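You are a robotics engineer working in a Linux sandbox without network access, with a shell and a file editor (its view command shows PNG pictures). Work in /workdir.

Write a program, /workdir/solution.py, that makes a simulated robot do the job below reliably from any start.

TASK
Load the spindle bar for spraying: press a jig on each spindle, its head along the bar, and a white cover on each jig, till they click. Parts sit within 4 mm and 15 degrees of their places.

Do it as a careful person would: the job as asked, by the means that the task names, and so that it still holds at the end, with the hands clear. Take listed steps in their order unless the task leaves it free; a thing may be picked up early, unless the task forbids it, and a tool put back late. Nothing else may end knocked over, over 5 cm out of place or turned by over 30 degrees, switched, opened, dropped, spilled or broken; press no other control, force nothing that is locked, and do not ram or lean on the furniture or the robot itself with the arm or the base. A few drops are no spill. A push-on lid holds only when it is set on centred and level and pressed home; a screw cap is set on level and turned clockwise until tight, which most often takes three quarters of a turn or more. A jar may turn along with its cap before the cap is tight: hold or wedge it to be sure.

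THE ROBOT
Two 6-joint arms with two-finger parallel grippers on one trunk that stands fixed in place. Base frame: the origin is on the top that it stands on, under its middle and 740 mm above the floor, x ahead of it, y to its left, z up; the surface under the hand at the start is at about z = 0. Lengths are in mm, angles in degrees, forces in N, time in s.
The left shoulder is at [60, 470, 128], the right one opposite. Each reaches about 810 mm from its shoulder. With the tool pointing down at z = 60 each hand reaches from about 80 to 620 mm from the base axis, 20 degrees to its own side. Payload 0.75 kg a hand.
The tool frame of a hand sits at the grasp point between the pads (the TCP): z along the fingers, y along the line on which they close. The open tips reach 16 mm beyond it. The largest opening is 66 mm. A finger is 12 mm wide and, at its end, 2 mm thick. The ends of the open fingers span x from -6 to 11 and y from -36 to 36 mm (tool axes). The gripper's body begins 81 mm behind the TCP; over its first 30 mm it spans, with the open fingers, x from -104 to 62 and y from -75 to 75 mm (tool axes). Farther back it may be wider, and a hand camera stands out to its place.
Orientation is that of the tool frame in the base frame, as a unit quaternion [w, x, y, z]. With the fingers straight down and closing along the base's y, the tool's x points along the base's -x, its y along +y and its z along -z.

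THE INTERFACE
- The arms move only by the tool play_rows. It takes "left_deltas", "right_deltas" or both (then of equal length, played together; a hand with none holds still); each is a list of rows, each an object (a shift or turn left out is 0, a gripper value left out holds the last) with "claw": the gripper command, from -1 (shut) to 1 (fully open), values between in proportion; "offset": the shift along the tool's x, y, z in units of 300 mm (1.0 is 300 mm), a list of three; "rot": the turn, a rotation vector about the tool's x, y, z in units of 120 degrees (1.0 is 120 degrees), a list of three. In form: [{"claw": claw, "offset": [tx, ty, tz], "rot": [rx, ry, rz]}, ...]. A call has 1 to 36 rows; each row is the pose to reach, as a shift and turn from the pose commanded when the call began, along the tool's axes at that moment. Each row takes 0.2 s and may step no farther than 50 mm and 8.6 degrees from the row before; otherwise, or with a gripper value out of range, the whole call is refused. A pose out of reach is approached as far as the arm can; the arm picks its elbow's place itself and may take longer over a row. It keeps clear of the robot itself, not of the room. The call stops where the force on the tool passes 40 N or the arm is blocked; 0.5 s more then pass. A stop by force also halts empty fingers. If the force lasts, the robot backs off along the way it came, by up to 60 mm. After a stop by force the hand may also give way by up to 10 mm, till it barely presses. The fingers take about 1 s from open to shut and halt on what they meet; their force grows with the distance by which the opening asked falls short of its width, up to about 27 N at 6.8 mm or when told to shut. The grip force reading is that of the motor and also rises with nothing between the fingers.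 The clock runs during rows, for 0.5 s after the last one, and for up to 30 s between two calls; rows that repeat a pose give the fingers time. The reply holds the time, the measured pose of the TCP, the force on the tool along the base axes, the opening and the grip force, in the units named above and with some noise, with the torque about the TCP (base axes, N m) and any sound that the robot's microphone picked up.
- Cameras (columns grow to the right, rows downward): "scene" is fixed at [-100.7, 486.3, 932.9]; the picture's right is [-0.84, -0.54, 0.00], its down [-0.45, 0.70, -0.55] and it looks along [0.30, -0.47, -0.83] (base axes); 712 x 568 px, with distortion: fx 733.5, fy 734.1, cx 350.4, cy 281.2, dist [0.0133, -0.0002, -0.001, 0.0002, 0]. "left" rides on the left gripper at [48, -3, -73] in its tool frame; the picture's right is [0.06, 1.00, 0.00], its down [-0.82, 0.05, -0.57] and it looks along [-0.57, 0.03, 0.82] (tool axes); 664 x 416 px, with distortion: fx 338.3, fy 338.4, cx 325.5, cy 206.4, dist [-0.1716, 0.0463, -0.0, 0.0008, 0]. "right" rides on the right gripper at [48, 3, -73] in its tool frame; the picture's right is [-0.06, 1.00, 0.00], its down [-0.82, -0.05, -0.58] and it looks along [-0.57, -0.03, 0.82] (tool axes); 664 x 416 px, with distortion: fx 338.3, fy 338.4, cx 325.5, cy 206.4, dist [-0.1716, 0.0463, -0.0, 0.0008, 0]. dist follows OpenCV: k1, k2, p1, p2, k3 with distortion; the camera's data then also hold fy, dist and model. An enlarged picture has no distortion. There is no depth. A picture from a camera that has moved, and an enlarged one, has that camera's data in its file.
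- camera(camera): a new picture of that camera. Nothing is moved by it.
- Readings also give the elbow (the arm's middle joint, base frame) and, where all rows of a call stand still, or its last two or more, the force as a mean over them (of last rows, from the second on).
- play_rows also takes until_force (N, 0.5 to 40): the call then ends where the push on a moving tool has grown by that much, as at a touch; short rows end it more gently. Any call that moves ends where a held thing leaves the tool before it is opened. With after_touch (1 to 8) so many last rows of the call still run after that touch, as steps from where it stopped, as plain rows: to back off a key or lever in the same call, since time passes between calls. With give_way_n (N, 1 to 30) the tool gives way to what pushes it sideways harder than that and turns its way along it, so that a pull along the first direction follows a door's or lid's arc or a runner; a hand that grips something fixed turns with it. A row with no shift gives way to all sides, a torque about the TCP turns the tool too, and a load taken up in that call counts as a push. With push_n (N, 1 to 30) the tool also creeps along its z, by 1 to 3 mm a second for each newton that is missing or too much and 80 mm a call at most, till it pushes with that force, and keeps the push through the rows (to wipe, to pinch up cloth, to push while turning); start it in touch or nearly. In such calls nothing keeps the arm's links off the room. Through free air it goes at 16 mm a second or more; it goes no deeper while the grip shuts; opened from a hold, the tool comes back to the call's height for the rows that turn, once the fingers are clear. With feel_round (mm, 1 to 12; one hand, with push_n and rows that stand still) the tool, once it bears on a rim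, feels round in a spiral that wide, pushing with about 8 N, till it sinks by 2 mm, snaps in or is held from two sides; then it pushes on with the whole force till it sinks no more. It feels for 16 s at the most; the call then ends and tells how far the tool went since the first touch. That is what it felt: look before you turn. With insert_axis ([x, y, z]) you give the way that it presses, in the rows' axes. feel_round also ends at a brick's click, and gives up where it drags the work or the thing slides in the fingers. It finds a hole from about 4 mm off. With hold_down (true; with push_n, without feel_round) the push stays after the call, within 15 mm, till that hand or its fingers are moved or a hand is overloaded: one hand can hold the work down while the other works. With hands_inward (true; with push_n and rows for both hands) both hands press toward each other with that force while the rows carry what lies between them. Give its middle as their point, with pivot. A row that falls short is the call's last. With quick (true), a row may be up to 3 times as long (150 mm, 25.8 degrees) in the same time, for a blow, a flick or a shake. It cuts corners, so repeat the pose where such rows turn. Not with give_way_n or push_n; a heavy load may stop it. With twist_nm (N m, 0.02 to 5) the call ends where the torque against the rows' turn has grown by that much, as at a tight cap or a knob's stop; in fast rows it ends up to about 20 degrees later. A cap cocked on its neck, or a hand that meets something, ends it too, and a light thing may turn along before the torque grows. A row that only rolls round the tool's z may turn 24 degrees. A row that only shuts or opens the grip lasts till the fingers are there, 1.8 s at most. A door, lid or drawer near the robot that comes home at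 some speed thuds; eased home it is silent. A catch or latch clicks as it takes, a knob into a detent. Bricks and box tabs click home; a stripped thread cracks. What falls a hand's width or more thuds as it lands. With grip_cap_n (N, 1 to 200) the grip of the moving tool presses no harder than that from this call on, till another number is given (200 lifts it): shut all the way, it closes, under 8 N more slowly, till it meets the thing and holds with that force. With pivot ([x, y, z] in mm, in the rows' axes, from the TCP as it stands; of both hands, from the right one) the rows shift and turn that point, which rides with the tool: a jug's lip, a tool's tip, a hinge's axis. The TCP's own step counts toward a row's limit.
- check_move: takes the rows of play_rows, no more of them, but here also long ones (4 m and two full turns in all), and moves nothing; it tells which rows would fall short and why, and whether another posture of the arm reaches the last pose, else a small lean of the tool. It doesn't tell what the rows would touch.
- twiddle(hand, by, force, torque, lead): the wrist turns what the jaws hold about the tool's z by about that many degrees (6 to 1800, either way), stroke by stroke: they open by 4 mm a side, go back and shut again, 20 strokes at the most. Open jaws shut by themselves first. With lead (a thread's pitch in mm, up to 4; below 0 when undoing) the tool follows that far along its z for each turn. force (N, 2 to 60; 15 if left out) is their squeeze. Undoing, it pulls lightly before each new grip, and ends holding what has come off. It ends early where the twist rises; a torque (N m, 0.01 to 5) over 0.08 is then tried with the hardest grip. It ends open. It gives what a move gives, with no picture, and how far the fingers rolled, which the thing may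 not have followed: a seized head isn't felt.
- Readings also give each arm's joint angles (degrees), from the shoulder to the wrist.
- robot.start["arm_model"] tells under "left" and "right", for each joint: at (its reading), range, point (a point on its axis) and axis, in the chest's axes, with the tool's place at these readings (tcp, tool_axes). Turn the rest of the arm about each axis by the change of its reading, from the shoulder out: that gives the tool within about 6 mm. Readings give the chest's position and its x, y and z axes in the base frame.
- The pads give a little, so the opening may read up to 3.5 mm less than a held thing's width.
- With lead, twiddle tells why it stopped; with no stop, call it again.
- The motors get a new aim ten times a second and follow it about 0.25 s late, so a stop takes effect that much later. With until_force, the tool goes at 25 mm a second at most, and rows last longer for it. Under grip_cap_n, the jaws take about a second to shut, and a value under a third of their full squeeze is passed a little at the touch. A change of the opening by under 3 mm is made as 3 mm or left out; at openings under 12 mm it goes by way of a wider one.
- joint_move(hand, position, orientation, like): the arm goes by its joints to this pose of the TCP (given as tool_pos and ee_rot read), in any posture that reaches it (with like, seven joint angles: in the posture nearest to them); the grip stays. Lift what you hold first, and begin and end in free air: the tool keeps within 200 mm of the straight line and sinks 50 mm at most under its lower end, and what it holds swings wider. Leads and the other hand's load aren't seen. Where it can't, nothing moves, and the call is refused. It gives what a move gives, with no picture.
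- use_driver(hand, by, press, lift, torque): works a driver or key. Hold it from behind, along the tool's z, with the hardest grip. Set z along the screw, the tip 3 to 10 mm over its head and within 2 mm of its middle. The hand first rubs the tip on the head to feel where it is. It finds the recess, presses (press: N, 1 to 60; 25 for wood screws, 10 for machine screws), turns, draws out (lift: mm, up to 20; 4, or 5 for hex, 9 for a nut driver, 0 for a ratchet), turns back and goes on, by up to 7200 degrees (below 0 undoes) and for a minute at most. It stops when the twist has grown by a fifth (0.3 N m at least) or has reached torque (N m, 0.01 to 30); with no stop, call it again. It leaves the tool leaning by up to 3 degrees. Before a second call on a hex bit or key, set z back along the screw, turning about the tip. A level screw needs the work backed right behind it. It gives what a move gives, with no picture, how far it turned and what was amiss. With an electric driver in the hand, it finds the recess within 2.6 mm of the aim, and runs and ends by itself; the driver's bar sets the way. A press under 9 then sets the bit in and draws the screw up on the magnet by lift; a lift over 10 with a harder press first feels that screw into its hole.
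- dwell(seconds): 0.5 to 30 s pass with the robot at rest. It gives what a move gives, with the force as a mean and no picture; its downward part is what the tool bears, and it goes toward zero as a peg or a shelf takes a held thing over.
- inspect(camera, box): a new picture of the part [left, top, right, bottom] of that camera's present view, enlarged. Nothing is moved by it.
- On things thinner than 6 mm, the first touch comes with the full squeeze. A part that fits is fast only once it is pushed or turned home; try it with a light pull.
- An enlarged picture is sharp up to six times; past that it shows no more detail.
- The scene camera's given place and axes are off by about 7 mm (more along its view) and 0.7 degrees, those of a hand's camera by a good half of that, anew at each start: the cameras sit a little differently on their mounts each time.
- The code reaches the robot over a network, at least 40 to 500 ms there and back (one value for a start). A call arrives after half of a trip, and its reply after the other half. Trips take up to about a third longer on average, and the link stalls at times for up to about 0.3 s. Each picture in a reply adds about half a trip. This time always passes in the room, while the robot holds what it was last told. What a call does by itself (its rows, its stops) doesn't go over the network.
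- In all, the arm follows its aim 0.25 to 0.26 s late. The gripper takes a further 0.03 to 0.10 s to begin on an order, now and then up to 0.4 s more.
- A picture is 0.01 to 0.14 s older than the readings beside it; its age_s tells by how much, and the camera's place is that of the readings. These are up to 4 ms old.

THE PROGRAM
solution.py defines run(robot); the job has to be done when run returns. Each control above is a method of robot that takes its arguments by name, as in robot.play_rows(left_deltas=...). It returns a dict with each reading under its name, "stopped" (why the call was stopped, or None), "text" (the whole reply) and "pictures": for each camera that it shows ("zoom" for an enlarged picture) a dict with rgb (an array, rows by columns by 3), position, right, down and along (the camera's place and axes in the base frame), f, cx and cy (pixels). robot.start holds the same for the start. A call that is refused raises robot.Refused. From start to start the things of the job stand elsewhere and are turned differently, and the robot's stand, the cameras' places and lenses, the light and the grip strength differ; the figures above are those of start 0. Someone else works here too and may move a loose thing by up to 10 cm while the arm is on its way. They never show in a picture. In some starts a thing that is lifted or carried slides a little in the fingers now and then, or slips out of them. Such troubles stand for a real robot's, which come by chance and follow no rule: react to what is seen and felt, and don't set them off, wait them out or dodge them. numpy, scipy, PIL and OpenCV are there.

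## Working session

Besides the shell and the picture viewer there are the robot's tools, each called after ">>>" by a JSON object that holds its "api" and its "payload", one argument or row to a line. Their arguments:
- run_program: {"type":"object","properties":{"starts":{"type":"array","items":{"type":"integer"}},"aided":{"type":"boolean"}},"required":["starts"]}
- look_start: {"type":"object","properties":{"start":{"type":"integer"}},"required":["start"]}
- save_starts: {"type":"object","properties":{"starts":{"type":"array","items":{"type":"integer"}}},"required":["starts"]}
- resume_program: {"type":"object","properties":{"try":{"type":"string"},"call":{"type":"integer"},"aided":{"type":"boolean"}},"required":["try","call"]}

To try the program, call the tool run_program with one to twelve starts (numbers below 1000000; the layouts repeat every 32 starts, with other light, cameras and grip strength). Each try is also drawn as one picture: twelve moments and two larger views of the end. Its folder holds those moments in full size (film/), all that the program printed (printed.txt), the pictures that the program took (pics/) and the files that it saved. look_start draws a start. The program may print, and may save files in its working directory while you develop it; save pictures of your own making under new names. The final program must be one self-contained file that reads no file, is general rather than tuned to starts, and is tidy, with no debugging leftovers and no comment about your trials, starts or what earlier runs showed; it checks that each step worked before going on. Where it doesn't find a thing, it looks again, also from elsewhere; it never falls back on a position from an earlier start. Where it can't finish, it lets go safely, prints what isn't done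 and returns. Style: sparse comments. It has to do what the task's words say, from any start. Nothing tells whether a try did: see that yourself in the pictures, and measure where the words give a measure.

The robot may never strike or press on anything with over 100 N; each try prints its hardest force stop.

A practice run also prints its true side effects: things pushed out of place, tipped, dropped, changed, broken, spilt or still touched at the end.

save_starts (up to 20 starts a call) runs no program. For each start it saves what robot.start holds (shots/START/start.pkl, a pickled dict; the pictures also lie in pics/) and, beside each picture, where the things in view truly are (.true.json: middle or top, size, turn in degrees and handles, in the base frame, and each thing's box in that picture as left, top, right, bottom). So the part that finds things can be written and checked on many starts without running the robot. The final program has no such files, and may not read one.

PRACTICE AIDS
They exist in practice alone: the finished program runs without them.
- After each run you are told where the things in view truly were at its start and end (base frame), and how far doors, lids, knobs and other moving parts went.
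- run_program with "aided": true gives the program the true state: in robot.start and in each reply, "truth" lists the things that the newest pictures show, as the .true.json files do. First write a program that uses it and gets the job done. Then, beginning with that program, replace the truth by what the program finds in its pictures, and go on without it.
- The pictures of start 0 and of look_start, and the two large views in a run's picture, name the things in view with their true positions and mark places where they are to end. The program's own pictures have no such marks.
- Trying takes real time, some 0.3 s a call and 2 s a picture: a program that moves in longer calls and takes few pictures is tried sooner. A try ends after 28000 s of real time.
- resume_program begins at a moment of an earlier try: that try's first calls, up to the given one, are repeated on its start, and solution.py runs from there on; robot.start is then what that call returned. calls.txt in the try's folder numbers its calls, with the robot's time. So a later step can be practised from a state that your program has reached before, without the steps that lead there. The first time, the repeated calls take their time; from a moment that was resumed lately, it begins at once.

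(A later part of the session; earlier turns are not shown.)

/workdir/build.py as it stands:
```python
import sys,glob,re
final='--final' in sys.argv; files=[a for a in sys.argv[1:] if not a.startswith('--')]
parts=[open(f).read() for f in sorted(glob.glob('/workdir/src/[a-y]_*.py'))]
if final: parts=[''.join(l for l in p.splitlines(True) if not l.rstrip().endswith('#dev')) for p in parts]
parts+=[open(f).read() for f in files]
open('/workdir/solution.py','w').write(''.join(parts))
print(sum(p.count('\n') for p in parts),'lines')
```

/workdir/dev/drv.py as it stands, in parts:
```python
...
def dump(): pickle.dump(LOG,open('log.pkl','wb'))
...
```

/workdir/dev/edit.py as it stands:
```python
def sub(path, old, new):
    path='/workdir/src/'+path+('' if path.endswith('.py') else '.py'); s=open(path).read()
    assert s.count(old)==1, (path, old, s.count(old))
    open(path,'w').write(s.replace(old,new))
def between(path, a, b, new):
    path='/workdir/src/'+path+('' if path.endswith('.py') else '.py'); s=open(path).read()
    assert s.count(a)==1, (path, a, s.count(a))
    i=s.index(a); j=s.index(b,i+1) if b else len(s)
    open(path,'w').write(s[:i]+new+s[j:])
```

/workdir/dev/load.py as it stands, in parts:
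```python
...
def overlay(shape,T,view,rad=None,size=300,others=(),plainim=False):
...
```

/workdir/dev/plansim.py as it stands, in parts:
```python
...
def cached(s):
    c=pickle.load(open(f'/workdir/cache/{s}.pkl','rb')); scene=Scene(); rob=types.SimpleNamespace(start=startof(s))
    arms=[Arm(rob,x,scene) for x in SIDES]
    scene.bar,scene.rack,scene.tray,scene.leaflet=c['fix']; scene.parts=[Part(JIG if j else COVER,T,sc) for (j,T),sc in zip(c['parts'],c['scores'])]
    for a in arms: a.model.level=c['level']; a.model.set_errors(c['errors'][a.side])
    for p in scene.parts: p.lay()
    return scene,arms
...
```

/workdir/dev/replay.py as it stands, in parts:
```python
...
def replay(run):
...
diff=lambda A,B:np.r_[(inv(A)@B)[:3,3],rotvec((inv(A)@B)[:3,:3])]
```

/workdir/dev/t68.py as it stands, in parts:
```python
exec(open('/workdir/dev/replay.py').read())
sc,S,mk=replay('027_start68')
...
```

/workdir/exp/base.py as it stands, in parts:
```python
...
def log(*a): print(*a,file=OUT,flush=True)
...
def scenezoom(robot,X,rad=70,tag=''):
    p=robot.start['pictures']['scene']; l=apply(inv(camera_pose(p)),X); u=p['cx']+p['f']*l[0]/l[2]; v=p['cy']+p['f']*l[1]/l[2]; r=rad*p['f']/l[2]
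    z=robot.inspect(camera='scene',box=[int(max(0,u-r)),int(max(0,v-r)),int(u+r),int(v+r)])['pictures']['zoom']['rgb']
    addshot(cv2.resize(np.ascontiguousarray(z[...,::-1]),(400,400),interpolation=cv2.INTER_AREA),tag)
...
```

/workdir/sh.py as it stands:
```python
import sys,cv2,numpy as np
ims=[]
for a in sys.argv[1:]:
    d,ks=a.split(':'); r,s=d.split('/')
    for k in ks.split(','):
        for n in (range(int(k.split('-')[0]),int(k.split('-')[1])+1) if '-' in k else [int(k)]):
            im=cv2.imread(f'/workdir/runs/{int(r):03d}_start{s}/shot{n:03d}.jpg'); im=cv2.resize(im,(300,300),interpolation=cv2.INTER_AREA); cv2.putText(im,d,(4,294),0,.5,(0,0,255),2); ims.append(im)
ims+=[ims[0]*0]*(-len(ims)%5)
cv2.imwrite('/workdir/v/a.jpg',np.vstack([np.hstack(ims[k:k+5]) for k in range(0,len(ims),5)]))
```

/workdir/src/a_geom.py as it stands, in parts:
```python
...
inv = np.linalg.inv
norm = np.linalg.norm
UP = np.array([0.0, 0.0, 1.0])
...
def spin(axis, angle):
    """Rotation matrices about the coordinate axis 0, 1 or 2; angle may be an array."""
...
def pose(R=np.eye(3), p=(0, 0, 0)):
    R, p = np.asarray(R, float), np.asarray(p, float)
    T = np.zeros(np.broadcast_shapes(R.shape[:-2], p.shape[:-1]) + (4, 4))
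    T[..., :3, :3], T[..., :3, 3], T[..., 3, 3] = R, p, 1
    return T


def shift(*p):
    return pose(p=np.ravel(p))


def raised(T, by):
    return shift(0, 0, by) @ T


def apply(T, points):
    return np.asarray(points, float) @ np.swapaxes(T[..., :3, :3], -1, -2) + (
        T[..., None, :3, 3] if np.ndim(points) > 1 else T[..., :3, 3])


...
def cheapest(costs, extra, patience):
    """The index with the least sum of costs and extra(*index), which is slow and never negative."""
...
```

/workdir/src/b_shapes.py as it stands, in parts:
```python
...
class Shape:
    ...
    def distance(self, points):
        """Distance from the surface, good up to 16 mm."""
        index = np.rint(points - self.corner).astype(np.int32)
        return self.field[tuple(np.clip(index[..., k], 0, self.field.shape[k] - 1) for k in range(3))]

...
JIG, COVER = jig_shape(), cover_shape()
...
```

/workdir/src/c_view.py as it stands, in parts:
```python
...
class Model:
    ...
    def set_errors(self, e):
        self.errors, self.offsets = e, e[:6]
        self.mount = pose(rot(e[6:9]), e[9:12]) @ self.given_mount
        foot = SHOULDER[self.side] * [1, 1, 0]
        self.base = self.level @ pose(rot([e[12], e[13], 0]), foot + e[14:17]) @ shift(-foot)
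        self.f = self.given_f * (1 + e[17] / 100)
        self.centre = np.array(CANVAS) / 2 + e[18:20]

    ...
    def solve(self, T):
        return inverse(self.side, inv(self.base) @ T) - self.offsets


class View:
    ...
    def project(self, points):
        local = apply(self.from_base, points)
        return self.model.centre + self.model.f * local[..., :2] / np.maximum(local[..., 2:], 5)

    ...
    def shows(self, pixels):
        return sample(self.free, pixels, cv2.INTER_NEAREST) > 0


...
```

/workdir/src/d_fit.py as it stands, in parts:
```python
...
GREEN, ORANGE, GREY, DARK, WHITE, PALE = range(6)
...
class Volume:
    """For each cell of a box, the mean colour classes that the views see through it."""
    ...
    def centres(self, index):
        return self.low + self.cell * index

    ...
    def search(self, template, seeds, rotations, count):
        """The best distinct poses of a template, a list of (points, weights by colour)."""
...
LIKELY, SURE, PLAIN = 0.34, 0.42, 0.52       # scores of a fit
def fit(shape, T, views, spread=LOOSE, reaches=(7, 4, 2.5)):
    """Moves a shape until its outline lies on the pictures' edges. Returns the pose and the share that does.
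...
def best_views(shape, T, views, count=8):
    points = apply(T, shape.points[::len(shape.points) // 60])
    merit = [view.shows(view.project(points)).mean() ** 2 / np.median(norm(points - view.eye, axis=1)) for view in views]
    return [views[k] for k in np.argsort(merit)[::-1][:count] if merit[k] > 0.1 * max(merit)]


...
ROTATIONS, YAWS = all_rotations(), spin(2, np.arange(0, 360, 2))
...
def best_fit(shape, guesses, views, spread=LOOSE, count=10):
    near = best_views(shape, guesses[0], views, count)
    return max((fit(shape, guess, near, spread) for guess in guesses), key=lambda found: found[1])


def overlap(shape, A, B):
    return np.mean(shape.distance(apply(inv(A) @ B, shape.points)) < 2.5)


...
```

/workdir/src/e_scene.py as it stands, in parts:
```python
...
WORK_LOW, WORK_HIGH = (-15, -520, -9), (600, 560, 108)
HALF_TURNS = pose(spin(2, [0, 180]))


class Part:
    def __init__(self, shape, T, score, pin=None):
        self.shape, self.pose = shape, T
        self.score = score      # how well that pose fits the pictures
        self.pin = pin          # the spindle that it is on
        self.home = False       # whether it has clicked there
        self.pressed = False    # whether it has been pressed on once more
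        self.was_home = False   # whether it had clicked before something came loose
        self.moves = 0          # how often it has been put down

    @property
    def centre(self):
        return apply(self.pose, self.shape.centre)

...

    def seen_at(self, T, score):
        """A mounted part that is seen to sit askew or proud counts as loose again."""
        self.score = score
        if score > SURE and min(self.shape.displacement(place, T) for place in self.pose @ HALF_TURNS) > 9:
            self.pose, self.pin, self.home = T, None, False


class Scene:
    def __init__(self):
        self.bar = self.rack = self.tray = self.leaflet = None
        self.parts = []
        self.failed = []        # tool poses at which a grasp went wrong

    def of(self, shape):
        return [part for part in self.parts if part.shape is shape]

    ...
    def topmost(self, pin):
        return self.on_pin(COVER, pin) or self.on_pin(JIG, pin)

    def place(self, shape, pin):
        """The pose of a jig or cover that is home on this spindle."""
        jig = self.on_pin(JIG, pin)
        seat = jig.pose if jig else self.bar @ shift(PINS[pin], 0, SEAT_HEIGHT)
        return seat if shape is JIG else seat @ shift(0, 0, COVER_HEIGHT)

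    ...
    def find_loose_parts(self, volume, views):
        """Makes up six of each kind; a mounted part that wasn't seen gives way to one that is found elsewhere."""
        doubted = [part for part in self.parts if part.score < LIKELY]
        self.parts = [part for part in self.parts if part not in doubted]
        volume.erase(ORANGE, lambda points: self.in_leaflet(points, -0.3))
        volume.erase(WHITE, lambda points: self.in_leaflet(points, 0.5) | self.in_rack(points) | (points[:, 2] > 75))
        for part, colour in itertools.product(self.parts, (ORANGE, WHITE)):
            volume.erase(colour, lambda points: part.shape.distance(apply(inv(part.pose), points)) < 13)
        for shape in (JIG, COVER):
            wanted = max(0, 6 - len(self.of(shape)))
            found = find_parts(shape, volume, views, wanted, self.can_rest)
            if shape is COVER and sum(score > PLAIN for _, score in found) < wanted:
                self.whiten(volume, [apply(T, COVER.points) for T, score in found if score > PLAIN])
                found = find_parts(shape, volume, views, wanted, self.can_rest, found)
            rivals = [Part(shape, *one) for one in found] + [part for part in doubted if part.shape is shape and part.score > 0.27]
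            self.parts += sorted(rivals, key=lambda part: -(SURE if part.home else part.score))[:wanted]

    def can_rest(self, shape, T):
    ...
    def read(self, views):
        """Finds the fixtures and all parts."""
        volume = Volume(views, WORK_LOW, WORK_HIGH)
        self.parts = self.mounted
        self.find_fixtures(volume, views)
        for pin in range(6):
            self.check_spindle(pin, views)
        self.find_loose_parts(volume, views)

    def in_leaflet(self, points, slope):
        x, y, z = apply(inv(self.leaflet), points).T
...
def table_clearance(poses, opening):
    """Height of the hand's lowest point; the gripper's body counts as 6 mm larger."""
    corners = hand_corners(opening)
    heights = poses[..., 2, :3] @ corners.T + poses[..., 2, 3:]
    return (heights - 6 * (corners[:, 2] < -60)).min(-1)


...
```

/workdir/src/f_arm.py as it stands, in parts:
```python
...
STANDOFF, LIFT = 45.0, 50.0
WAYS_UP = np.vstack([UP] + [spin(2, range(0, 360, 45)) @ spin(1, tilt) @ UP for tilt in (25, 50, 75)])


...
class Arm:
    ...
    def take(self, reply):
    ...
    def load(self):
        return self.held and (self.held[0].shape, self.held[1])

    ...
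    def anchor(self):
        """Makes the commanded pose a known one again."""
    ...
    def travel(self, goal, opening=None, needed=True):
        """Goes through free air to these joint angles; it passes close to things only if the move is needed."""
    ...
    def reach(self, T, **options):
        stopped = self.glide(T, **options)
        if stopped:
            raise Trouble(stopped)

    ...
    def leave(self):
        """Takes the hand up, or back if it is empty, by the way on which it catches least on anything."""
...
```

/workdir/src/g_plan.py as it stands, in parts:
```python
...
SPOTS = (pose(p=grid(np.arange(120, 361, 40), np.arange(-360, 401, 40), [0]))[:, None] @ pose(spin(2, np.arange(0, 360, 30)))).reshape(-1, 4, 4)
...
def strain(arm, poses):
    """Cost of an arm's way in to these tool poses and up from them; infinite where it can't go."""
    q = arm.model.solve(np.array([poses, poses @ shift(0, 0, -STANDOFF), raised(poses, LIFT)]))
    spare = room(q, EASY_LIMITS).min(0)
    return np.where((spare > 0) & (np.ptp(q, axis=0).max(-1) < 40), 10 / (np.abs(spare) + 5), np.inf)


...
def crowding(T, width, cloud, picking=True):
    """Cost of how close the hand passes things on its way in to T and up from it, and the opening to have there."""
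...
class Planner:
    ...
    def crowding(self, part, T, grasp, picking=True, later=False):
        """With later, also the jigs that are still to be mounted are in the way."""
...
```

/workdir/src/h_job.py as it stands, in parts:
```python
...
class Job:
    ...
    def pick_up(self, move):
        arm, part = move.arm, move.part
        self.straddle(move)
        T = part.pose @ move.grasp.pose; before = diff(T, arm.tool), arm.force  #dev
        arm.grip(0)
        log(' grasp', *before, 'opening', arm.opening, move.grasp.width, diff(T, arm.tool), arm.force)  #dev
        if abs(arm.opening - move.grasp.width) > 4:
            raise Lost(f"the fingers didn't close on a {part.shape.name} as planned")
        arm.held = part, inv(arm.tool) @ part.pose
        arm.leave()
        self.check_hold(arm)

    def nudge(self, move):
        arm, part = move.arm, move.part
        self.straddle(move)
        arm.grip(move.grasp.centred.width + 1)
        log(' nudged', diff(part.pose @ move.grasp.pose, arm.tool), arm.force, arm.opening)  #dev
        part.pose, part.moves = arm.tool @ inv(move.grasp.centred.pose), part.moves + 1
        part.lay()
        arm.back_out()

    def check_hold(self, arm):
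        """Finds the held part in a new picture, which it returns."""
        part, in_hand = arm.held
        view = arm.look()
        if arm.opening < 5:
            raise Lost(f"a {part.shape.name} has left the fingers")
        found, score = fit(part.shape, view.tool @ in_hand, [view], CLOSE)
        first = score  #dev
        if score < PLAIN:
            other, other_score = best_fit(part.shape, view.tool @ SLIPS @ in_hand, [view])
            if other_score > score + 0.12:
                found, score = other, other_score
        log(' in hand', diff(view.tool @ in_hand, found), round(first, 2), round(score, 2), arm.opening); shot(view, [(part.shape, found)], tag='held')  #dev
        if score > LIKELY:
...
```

View /workdir/v/a.jpg

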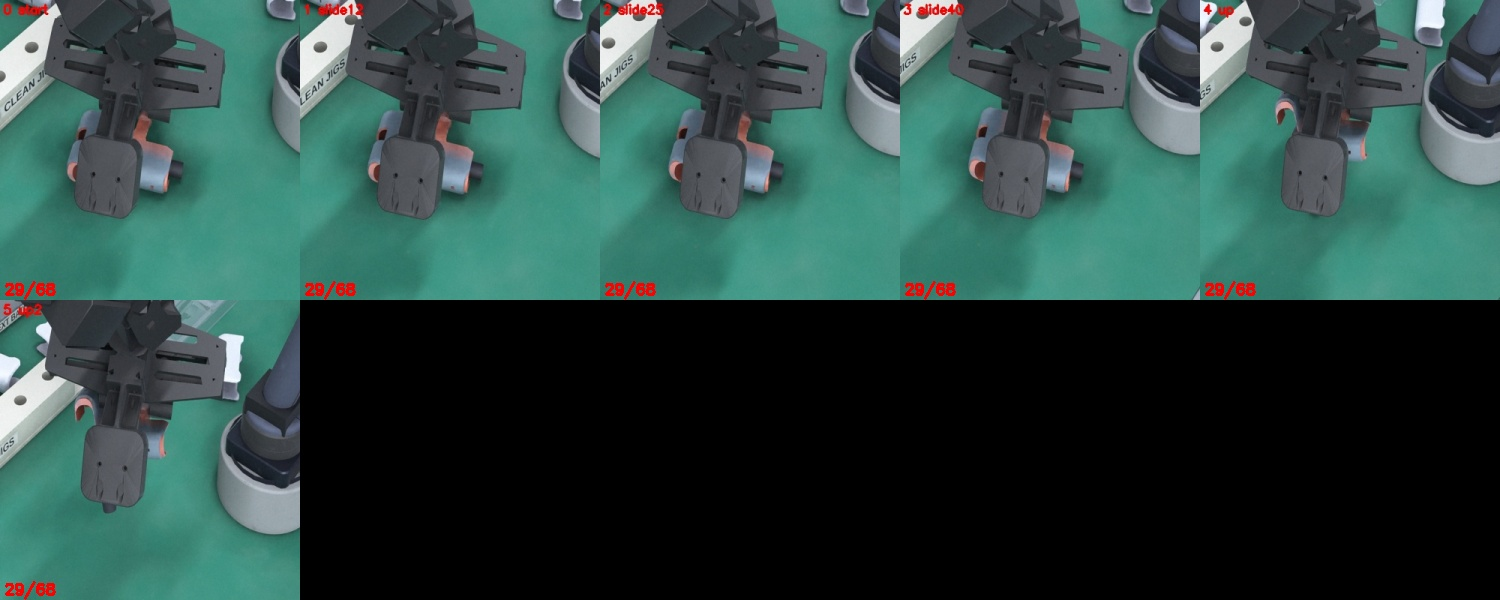

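```bash
cd /workdir && cat > dev/tangle.py <<'E'
exec(open('/workdir/dev/plansim.py').read().split("if __name__")[0])
def crossing(a,b):
    out=[]
    for way in WAYS_UP[:17]:
        out.append(max((a.shape.distance(apply(inv(shift(way*d)@a.pose),b.points))<1.2).sum() for d in range(4,34,3)))
    return min(out),out[0]
for s in range(32):
    scene,arms=cached(s); out=[]
    P=scene.parts
    for i,a in enumerate(P):
        for b in P[i+1:]:
            d=a.shape.distance(apply(inv(a.pose),b.points))
            if d.min()<4: out.append(f"{a.shape.name[0]}{a.centre.round().astype(int).tolist()}{a.score:.2f}-{b.shape.name[0]}{b.centre.round().astype(int).tolist()}{b.score:.2f} n={(d<1.5).sum()} {tuple(map(int,crossing(a,b)))} {tuple(map(int,crossing(b,a)))}")
    print(s,len(scene.of(JIG)),np.sort([p.score for p in scene.of(JIG)])[:2],'; '.join(out))
E
python dev/tangle.py
```

```text
0 6 [0.62 0.64] 
1 6 [0.52 0.62] j[252, 415, 9]0.62-j[291, 408, 9]0.52 n=19 (4, 36) (61, 90)
2 6 [0.62 0.64] 
3 6 [0.62 0.69] j[189, 74, 9]0.70-j[126, 160, 9]0.69 n=4 (0, 2) (0, 5)
4 6 [0.4  0.43] j[107, 160, 9]0.43-j[113, 134, 12]0.43 n=85 (58, 71) (16, 39)
5 6 [0.57 0.62] j[110, 244, 30]0.63-j[152, 249, 9]0.62 n=2 (0, 0) (0, 60); j[152, 249, 9]0.62-j[171, 169, 9]0.57 n=4 (0, 1) (2, 9)
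6 6 [0.55 0.56] 
7 6 [0.54 0.56] j[252, 312, 9]0.58-j[281, 376, 9]0.56 n=0 (0, 0) (0, 0); j[126, -129, 9]0.54-c[148, -166, 12]0.79 n=21 (0, 33) (30, 34)
8 6 [0.59 0.62] 
9 6 [0.64 0.64] j[377, 365, 9]0.66-j[319, 366, 12]0.64 n=53 (0, 42) (0, 16)
10 6 [0.57 0.66] j[301, 253, 30]0.73-j[333, 321, 9]0.57 n=155 (0, 0) (56, 179); j[275, 37, 9]0.67-c[207, 16, 12]0.84 n=0 (0, 6) (0, 7)
11 6 [0.62 0.66] 
12 6 [0.57 0.61] 
13 6 [0.61 0.65] j[403, 159, 33]0.68-c[384, 127, 12]0.82 n=0 (0, 0) (0, 36)
14 6 [0.56 0.59] j[266, 6, 9]0.62-c[331, 34, 12]0.81 n=0 (0, 6) (0, 3)
15 6 [0.63 0.65] 
16 6 [0.54 0.61] 
17 6 [0.63 0.64] j[357, 187, 22]0.68-j[360, 116, 9]0.64 n=8 (0, 0) (7, 33)
18 6 [0.68 0.68] j[377, 303, 9]0.74-j[381, 207, 16]0.71 n=0 (0, 9) (0, 0)
19 6 [0.65 0.66] j[174, 212, 21]0.68-j[104, 195, 9]0.66 n=0 (0, 0) (0, 0)
20 6 [0.64 0.64] j[354, 375, 33]0.71-j[311, 369, 9]0.64 n=0 (0, 0) (0, 17)
21 6 [0.57 0.61] 
22 6 [0.62 0.63] 
23 6 [0.69 0.71] 
24 6 [0.58 0.59] 
25 6 [0.42 0.54] j[235, 24, 9]0.59-j[202, 47, 9]0.54 n=0 (0, 1) (3, 15); j[434, 403, 19]0.58-j[451, 421, 9]0.42 n=86 (14, 29) (98, 142)
26 6 [0.56 0.57] j[132, 94, 9]0.56-c[160, 46, 12]0.75 n=0 (0, 0) (0, 1)
27 6 [0.64 0.65] 
28 6 [0.61 0.62] j[301, -33, 9]0.64-c[363, -27, 12]0.82 n=2 (0, 0) (0, 4)
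29 6 [0.6  0.61] 
30 6 [0.71 0.72] 
31 6 [0.56 0.6 ] j[351, -118, 26]0.64-c[336, -60, 12]0.83 n=0 (0, 0) (0, 1); j[328, 367, 20]0.60-j[350, 391, 9]0.56 n=60 (0, 0) (77, 113)
```

```bash
cd /workdir && cp -r src old/src_027 && python - <<'E'
import sys; sys.path.insert(0,'/workdir/dev')
from edit import *
sub('e_scene','''        self.moves = 0          # how often it has been put down
''','''        self.moves = 0          # how often it has been put down
        self.tangled = False    # whether a part that isn't found may be caught in it
''')
sub('e_scene','''        self.failed = []        # tool poses at which a grasp went wrong
''','''        self.failed = []        # tool poses at which a grasp went wrong
        self.misses = 0         # in how many surveys running a jig wasn't found
''')
sub('e_scene','''            self.parts += sorted(rivals, key=lambda part: -(SURE if part.home else part.score))[:wanted]
''','''            for part in sorted(rivals, key=lambda part: -(SURE if part.home else part.score)):
                if len(self.of(shape)) < 6 and all(overlap(shape, part.pose, other.pose) < 0.3 for other in self.of(shape)):
                    self.parts.append(part)

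    def suspect_tangle(self):
        """A jig that isn't found may be caught in the one that is seen worst; a mounted one is suspected last."""
        self.misses = self.misses + 1 if len(self.of(JIG)) < 6 else 0
        hosts = [jig for jig in self.of(JIG) if jig.pin is None and jig.score < PLAIN]
        hosts = hosts or [jig for jig in self.of(JIG) if self.misses > 2 and jig is self.topmost(jig.pin)]
        if hosts and 0 < self.misses < 8:
            host = min(hosts, key=lambda jig: jig.score)
            host.tangled, host.pin, host.home = True, None, False
''')
sub('e_scene','''        self.find_loose_parts(volume, views)
''','''        self.find_loose_parts(volume, views)
        self.suspect_tangle()
''')
sub('h_job','''        arm.held = part, inv(arm.tool) @ part.pose
        arm.leave()
        self.check_hold(arm)
''','''        arm.held = part, inv(arm.tool) @ part.pose
        arm.leave()
        self.check_hold(arm)
        others = [other.points for other in self.scene.loose if other is not part and norm(other.centre - part.centre) < 110]
        points = np.vstack(others or [[part.centre + 100 * UP]])
        if part.tangled or part.is_caught(points):
            self.tip_out(arm, apply(inv(part.pose), points)[:, 0].mean() > 0)

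    def tip_out(self, arm, forward):
        """Turns the held part on end, both ways, low over free table: what has caught in it slides out."""
        part, in_hand = arm.held
        part.tangled, self.in_doubt = False, True
        cloud = self.scene.cloud(part)
        space = cKDTree(cloud[:, :2]).query(SPOTS[:, :2, 3], distance_upper_bound=90)[0]
        for tilt in (80, -80) if forward else (-80, 80):
            poses = SPOTS @ pose(spin(1, tilt), (0, 0, 105)) @ shift(0, 0, 16 - part.shape.high[2]) @ inv(in_hand)
            costs = strain(arm, poses) + np.abs(arm.model.solve(poses) - arm.q).sum(1) / 40 - np.minimum(space, 90) / 5
            costs[table_clearance(poses, arm.opening) < 10] = np.inf
            index, _ = cheapest(costs, lambda k: crowding(poses[k], arm.opening, cloud, False)[0], 100)
            log(' TIP', tilt, index and SPOTS[index][:2, 3], index and costs[index], index and space[index], index and arm.model.solve(poses[index]), arm.q)  #dev
            if index is not None:
                with contextlib.suppress(NoWay):
                    arm.travel(arm.model.solve(poses[index]))
                    arm.reach(raised(poses[index], LIFT), learn=False)
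                    scenezoom(arm.robot, apply(arm.tool @ in_hand, [0, 0, 70]) - 50 * UP, 170, 'tip')  #dev
''')
sub('e_scene','''    def seen_at(self, T, score):''','''    def is_caught(self, points):
        """Whether every steep way up takes it through these points of other parts."""
        paths = WAYS_UP[WAYS_UP[:, 2] > 0.5, None, None] * np.arange(4, 34, 3)[:, None, None]
        return (self.shape.distance(apply(inv(self.pose), points - paths)) < 1.2).sum(2).max(1).min() > 4

    def seen_at(self, T, score):''')
sub('f_arm','''WAYS_UP = np.vstack([UP] + [spin(2, range(0, 360, 45)) @ spin(1, tilt) @ UP for tilt in (25, 50, 75)])
''','')
sub('e_scene','''HALF_TURNS = pose(spin(2, [0, 180]))
''','''HALF_TURNS = pose(spin(2, [0, 180]))
WAYS_UP = np.vstack([UP] + [spin(2, range(0, 360, 45)) @ spin(1, tilt) @ UP for tilt in (25, 50, 75)])
''')
E
sed -n 1,80p src/a_geom.py; cat > exp/tangle.py <<'E'

def run(robot):
    true = pickle.load(open('/workdir/shots/68/start.pkl','rb'))
    level,errors,fix = pickle.load(open('/workdir/exp/rep68.pkl','rb'))
    now = robot.start; robot.start = dict(true); job = Job(robot); scene = job.scene
    scene.bar,scene.rack,scene.tray,scene.leaflet = fix
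    for a,e in zip(job.arms,errors):
        a.model.level=level; a.model.set_errors(e); a.take(now); a.command=a.q
    arm = job.arms[0]
    A = pickle.load(open('/workdir/exp/t68.pkl','rb'))[0]
    part = Part(JIG, A, 1)
    scene.parts=[Part(JIG, scene.place(JIG,k), 1, k) for k in (1,2,3,4)]
    for p in scene.parts: p.home=True
    c=pickle.load(open('/workdir/cache/4.pkl','rb'))
    scene.parts+=[part]+[Part(JIG if j else COVER,T,1) for j,T in c['parts'] if not j or norm(apply(T,JIG.centre)-[107,160,9])<8]
    log([p.centre for p in scene.parts])
    arm.held = part, inv(arm.tool) @ A
    arm.anchor(); arm.leave()
    others = [other.points for other in scene.loose if other is not part and norm(other.centre - part.centre) < 110]
    points=np.vstack(others)
    log(part.is_caught(points), apply(inv(part.pose), points)[:, 0].mean())
    job.tip_out(arm, apply(inv(part.pose), points)[:, 0].mean() > 0)
    job.check_hold(arm)
E
python build.py exp/base.py exp/tangle.py
```

```text
"""Loads the spindle bar: six jigs onto the spindles, then six covers onto the jigs.

Lengths are in mm, angles in degrees, poses are 4x4 matrices in the base frame.
"""
import collections
import contextlib
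import functools
import itertools

import cv2
import numpy as np
from scipy import ndimage
from scipy.spatial import cKDTree
from scipy.spatial.transform import Rotation

inv = np.linalg.inv
norm = np.linalg.norm
UP = np.array([0.0, 0.0, 1.0])
SIDES = ("left", "right")


# ---------------------------------------------------------------- geometry

def rot(vector):
    return cv2.Rodrigues(np.radians(np.asarray(vector, float)))[0]


def rotvec(R):
    return np.degrees(Rotation.from_matrix(R).as_rotvec())


def spin(axis, angle):
    """Rotation matrices about the coordinate axis 0, 1 or 2; angle may be an array."""
    angle = np.radians(np.asarray(angle, float))
    i, j = (axis + 1) % 3, (axis + 2) % 3
    R = np.zeros(angle.shape + (3, 3))
    R[..., axis, axis] = 1
    R[..., i, i] = R[..., j, j] = np.cos(angle)
    R[..., j, i] = np.sin(angle)
    R[..., i, j] = -R[..., j, i]
    return R


def pose(R=np.eye(3), p=(0, 0, 0)):
    R, p = np.asarray(R, float), np.asarray(p, float)
    T = np.zeros(np.broadcast_shapes(R.shape[:-2], p.shape[:-1]) + (4, 4))
    T[..., :3, :3], T[..., :3, 3], T[..., 3, 3] = R, p, 1
    return T


def shift(*p):
    return pose(p=np.ravel(p))


def raised(T, by):
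    return shift(0, 0, by) @ T


def apply(T, points):
    return np.asarray(points, float) @ np.swapaxes(T[..., :3, :3], -1, -2) + (
        T[..., None, :3, 3] if np.ndim(points) > 1 else T[..., :3, 3])


def unit(v):
    v = np.asarray(v, float)
    return v / np.maximum(norm(v, axis=-1, keepdims=True), 1e-12)


def angle_between(a, b):
    return np.degrees(np.arccos(np.clip(np.sum(unit(a) * unit(b), -1), -1, 1)))


def gap(A, B):
    """Distance and angle between two poses."""
    cos = (np.sum(A[..., :3, :3] * B[..., :3, :3], (-1, -2)) - 1) / 2
    return norm(A[..., :3, 3] - B[..., :3, 3], axis=-1), np.degrees(np.arccos(np.clip(cos, -1, 1)))


def blend(A, B, fractions):
    t = np.asarray(fractions, float)[:, None]
2063 lines
```

>>> {"api": "resume_program", "payload": {
  "try": "027_start68",
  "call": 254
}}

```text
start 68: the program ran to its end; ended at 484 s after 12 calls; force stops 0; side effects: ld jig is still touched; ld jig is still touched; picture: runs/030_start68/film.png
truly, at the start (base frame, mm): clean jig middle [409.0, 169.0, 47.0], turned -92.0 degrees; clean jig middle [106.0, 164.0, 9.0], turned 119.0 degrees; clean jig middle [113.0, 137.0, 11.0], turned -153.0 degrees; clean jig middle [205.0, 134.0, 19.0], turned 173.0 degrees; clean jig middle [144.0, -9.0, 8.0], turned 91.0 degrees; clean jig middle [443.0, 365.0, 8.0], turned -64.0 degrees; bare cover middle [319.0, 80.0, 12.0], turned -168.0 degrees; bare cover middle [360.0, -303.0, 12.0], turned -35.0 degrees; bare cover middle [112.0, -100.0, 12.0], turned 119.0 degrees; bare cover middle [291.0, -21.0, 12.0], turned -96.0 degrees; bare cover middle [155.0, -291.0, 12.0], turned -64.0 degrees; supply blister tray middle [235.0, -170.0, 8.0], turned -90.0 degrees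; leaflet middle [522.0, -35.0, 133.0], turned -92.0 degrees
truly, at the end (base frame, mm): clean jig middle [385.0, 135.0, 86.0], turned -92.0 degrees; clean jig middle [335.0, 403.0, 180.0], turned -163.0 degrees; clean jig middle [356.0, 392.0, 148.0], turned -123.0 degrees; clean jig middle [385.0, -45.0, 86.0], turned 86.0 degrees; clean jig middle [385.0, -135.0, 86.0], turned 91.0 degrees; clean jig middle [385.0, 45.0, 86.0], turned 88.0 degrees; bare cover middle [319.0, 80.0, 12.0], turned -168.0 degrees; bare cover middle [360.0, -303.0, 12.0], turned -35.0 degrees; bare cover middle [112.0, -100.0, 12.0], turned 119.0 degrees; bare cover middle [291.0, -21.0, 12.0], turned -96.0 degrees; bare cover middle [155.0, -291.0, 12.0], turned -64.0 degrees; scrap tray middle [350.0, 750.0, 15.0], turned -90.0 degrees
```

```bash
cd /workdir && cat runs/030_start68/log.txt; python sh.py 30/68:0-2
```

```text
[array([ 385.4, -137.8,   86.5]), array([385.3, -47.8,  86.5]), array([385.2,  42.2,  86.4]), array([385.1, 132.2,  86.4]), array([112.3, 134.2,  11.3]), array([107.2, 159.6,   9.3]), array([292.1, -24.5,  12.5]), array([ 361.5, -305.5,   11. ]), array([  70.3, -224.3,   12.8]), array([ 156.6, -293.8,   11.4]), array([ 113.6, -103.5,   13.1]), array([319.9,  76.6,  12.4])]
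  leave [-1.   0.   0.3] 19.6
True -21.599090640844423
 TIP -80 [360. 400.] -7.19724986697252 inf [-49.4  28.4 120.4  54.8 107.4 -75.7] [-97.6   0.3 135.   40.3  23.9 118.8]
   !! left ['heard: thud'] None 463.6
 TIP 80 [320. 400.] -11.459916670855673 inf [-52.3  26.4 122.5  74.3  95.9 128. ] [-49.4  20.3 120.2  57.1 112.8 -68.8]
 in hand [ 1.3  0.9  0.4  0.  -2.7  0.4] 0.63 0.63 11.3
[2]
```

View /workdir/v/a.jpg

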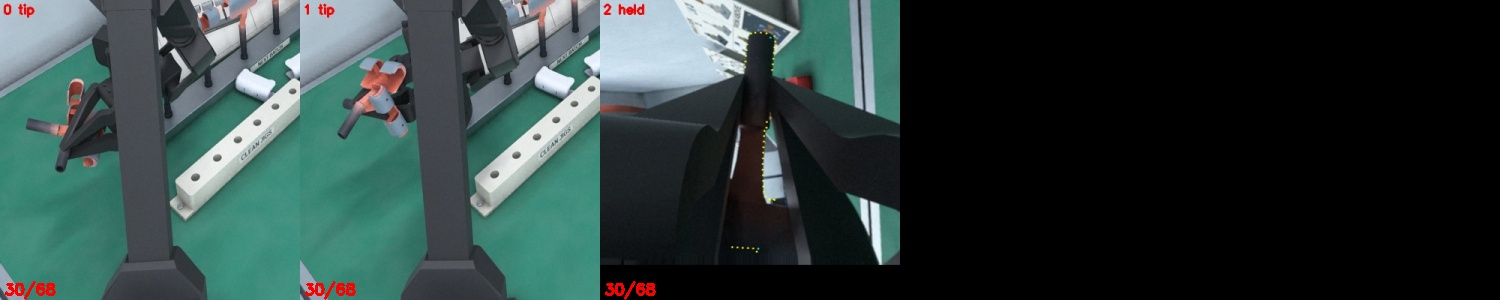

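View /workdir/runs/030_start68/film.png

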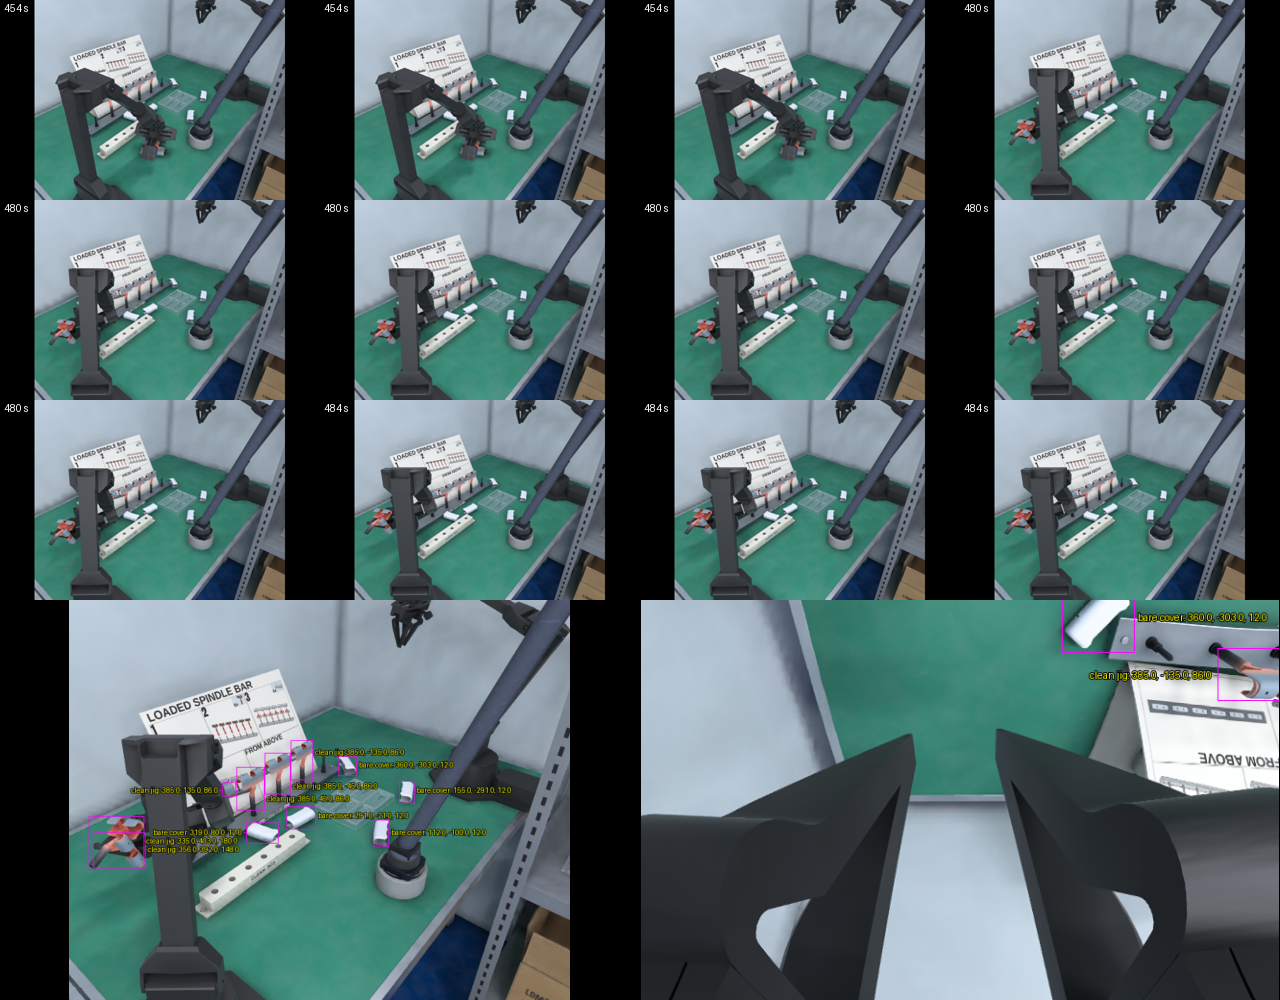

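```bash
cd /workdir && ls runs/030_start68/pics runs/029_start68/pics | head -40; python - <<'E'
import cv2,glob,numpy as np
fs=sorted(glob.glob('/workdir/runs/030_start68/pics/*zoom*.png'))
ims=[cv2.imread(f) for f in fs]; print([i.shape for i in ims])
out=[]
for im in ims:
    h,w=im.shape[:2]; out.append(cv2.resize(im[int(h*.15):int(h*.65),int(w*.05):int(w*.55)],(700,700),interpolation=cv2.INTER_CUBIC))
cv2.imwrite('/workdir/v/a.jpg',np.hstack(out))
E
```

```text
runs/029_start68/pics:
296_zoom.json
296_zoom.png
298_zoom.json
298_zoom.png
300_zoom.json
300_zoom.png
302_zoom.json
302_zoom.png
304_zoom.json
304_zoom.png
306_zoom.json
306_zoom.png

runs/030_start68/pics:
302_zoom.json
302_zoom.png
307_zoom.json
307_zoom.png
308_left.json
308_left.png
[(571, 712, 3), (571, 712, 3)]
```

View /workdir/v/a.jpg

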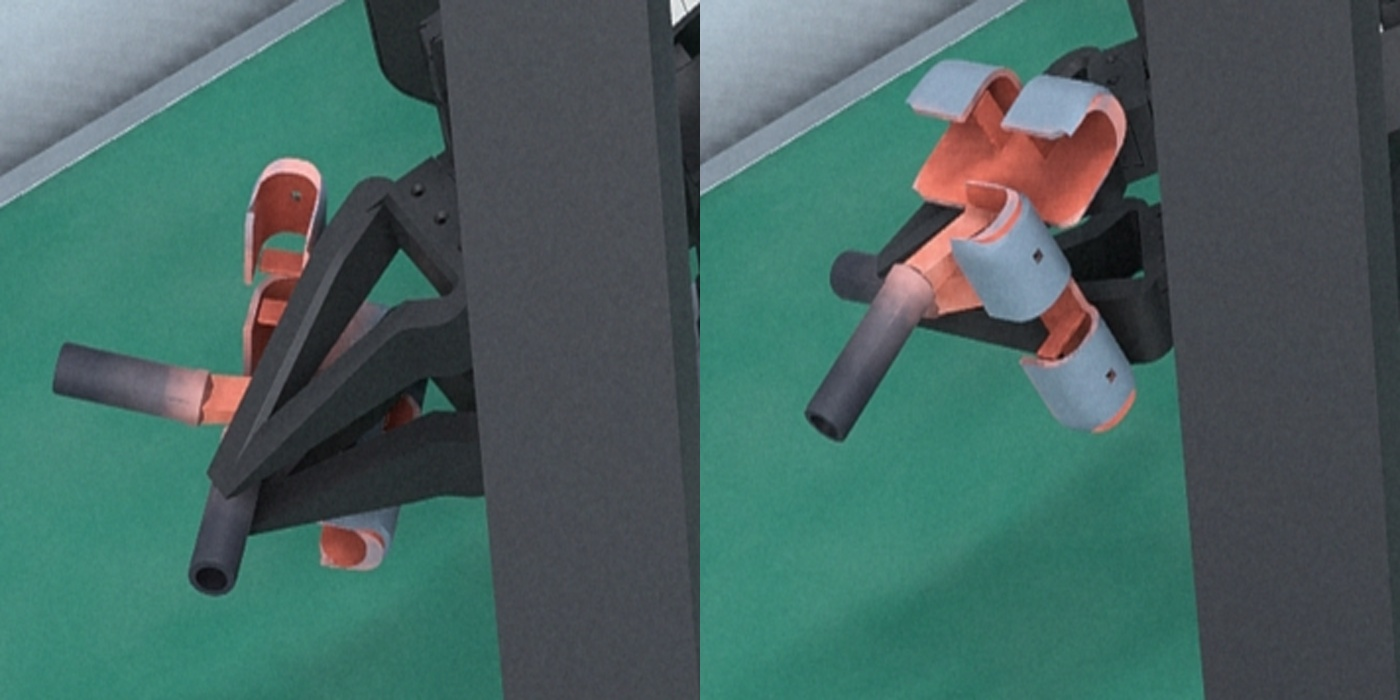

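```bash
cd /workdir && cat > dev/t68b.py <<'E'
exec(open('/workdir/dev/replay.py').read())
sc,S,mk=replay('027_start68')
vs=sum([mk(s) for s in S[1:]],[])
T=sc.place(JIG,5)@shift(0,0,25)
near=sorted(vs,key=lambda v:-v.shows(v.project(apply(T,JIG.points[::20]))).mean()**2/norm(v.eye-apply(T,JIG.centre)))
pick=[]
for v in near:
    if all(norm(v.eye-w.eye)>60 for w in pick): pick.append(v)
ims=[overlay(JIG,T,v,rad=75,size=375,plainim=True) for v in pick[:8]]
cv2.imwrite('/workdir/v/a.jpg',np.vstack([np.hstack(ims[:4]),np.hstack(ims[4:])]))
E
python dev/t68b.py
```

```text
(no output)
```

View /workdir/v/a.jpg

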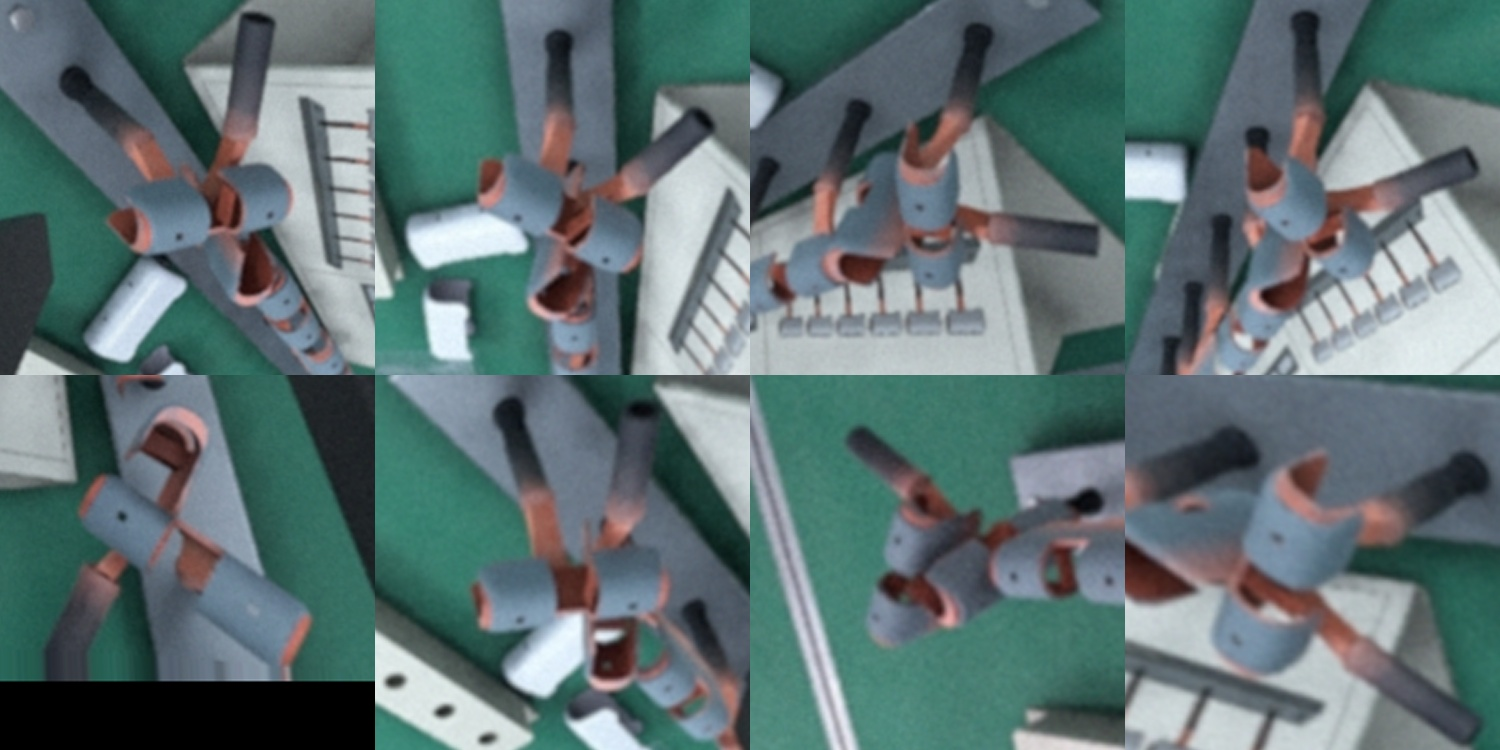

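```bash
cd /workdir && cat > dev/t68c.py <<'E'
exec(open('/workdir/dev/replay.py').read())
sc,S,mk=replay('027_start68')
vs=sum([mk(s) for s in S[1:3]],[])
seat=sc.place(JIG,5)
A,s=best_fit(JIG,[seat@pose(spin(2,a),(0,0,2)) for a in range(0,360,30)],vs); print('A',s,diff(seat,A))
V=Volume(vs,(300,130,20),(500,330,190))
blobs=ndimage.uniform_filter(V.colours[ORANGE],3)
seeds=np.argwhere(blobs>0.4); seeds=seeds[JIG.distance(apply(inv(A),V.centres(seeds)))>2]; seeds=seeds[V.centres(seeds)[:,1]>185]; print(len(seeds))
template=[(p-JIG.anchor,w) for p,w in JIG.template]
G=[T@shift(-JIG.anchor) for T in V.search(template,seeds[::max(1,len(seeds)//700)],ROTATIONS,40)]
near=best_views(JIG,A,vs,12)
R=sorted([fit(JIG,g,near) for g in G],key=lambda r:-r[1])
R=[r for r in R if overlap(JIG,A,r[0])<0.4]
for T,s in R[:6]: print(round(s,2),apply(T,JIG.centre),diff(A,T))
B=R[0][0]; pickle.dump((A,B),open('/tmp/AB.pkl','wb'))
pick=[]
for v in near:
    if all(norm(v.eye-w.eye)>60 for w in pick): pick.append(v)
ims=[overlay(JIG,B,v,rad=75,size=375) for v in pick[:4]]
import matplotlib
E
python dev/t68c.py 2>&1 | tail -12
```

```text
A 0.5310352099464399 [ 1.53  1.    1.6   0.07 -0.87 47.51]
947
0.46 [406.53 215.27 110.73] [-17.59 -59.21  72.2  -67.57 -67.59 -63.17]
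0.43 [407.72 215.63 109.98] [-16.46 -60.09  73.46 -74.95 -58.95 -48.94]
0.38 [407.43 221.97 115.11] [-20.65 -63.99  68.04 -70.22 -46.94 -61.84]
0.36 [406.45 215.78 110.58] [-17.81 -59.57  72.24 -86.99 -22.29 -16.88]
0.34 [408.85 224.   115.98] [-21.44 -65.79  66.22 -62.23 -57.06 -79.35]
0.31 [383.57 218.03  84.17] [   1.27   -1.74   -3.17    6.14  -10.91 -169.36]
Traceback (most recent call last):
  File "/workdir/dev/t68c.py", line 20, in <module>
    import matplotlib
ModuleNotFoundError: No module named 'matplotlib'
```

```bash
cd /workdir && sed -i '/import matplotlib/d' dev/t68c.py && cat >> dev/t68c.py <<'E'
def draw(A,B,R):
    im=np.full((375,375,3),255,np.uint8)
    P=[(apply(inv(A)@T,JIG.points),c) for T,c in ((A,(200,80,0)),(B,(0,0,220)))]
    allp=[(p,c) for pts,c in P for p in (pts-[0,0,75])@R.T]
    for p,c in sorted(allp,key=lambda x:x[0][2]): cv2.circle(im,(int(187+3*p[0]),int(187-3*p[1])),2,c,-1)
    return im
views3=[np.array([[1,0,0],[0,0,1],[0,-1,0]]),np.array([[0,1,0],[0,0,1],[1,0,0]]),np.eye(3),np.array([[-1,0,0],[0,0,1],[0,1,0]])]
cv2.imwrite('/workdir/v/a.jpg',np.vstack([np.hstack(ims),np.hstack([draw(A,B,R) for R in views3])]))
d=JIG.distance(apply(inv(A)@B,JIG.points)); print(JIG.points[d<1.2].round(0).tolist()); print(apply(inv(A)@B,JIG.points[d<1.2]).round(0).tolist())
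E
python dev/t68c.py 2>&1 | tail -3
```

```text
0.31 [383.57 218.03  84.17] [   1.27   -1.74   -3.17    6.14  -10.91 -169.36]
[[-5.0, 7.0, 68.0], [-3.0, 10.0, 68.0], [-5.0, 10.0, 70.0], [-2.0, 7.0, 68.0], [-1.0, 10.0, 68.0], [-2.0, 10.0, 70.0], [0.0, 7.0, 68.0], [2.0, 10.0, 68.0], [0.0, 10.0, 70.0], [3.0, 7.0, 68.0], [5.0, 10.0, 68.0], [3.0, 10.0, 70.0], [5.0, 1.0, 51.0], [5.0, 3.0, 48.0], [5.0, 3.0, 51.0], [5.0, 5.0, 48.0], [5.0, 5.0, 51.0], [6.0, 7.0, 68.0], [7.0, 10.0, 68.0], [5.0, 10.0, 70.0], [8.0, 7.0, 68.0], [8.0, 8.0, 68.0], [10.0, 10.0, 69.0], [13.0, 10.0, 69.0], [16.0, 10.0, 69.0], [18.0, 10.0, 69.0], [20.0, 10.0, 69.0], [23.0, 10.0, 69.0]]
[[-16.0, 9.0, 68.0], [-13.0, 9.0, 70.0], [-14.0, 11.0, 68.0], [-16.0, 9.0, 71.0], [-13.0, 9.0, 72.0], [-13.0, 11.0, 70.0], [-16.0, 9.0, 73.0], [-13.0, 9.0, 75.0], [-13.0, 11.0, 73.0], [-15.0, 9.0, 75.0], [-13.0, 9.0, 77.0], [-13.0, 11.0, 76.0], [-20.0, -9.0, 78.0], [-18.0, -11.0, 78.0], [-18.0, -9.0, 78.0], [-16.0, -11.0, 78.0], [-16.0, -8.0, 78.0], [-15.0, 9.0, 78.0], [-13.0, 9.0, 79.0], [-13.0, 11.0, 78.0], [-15.0, 9.0, 80.0], [-14.0, 9.0, 80.0], [-12.0, 11.0, 83.0], [-12.0, 11.0, 85.0], [-12.0, 11.0, 88.0], [-12.0, 11.0, 90.0], [-12.0, 11.0, 93.0], [-11.0, 11.0, 95.0]]
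```

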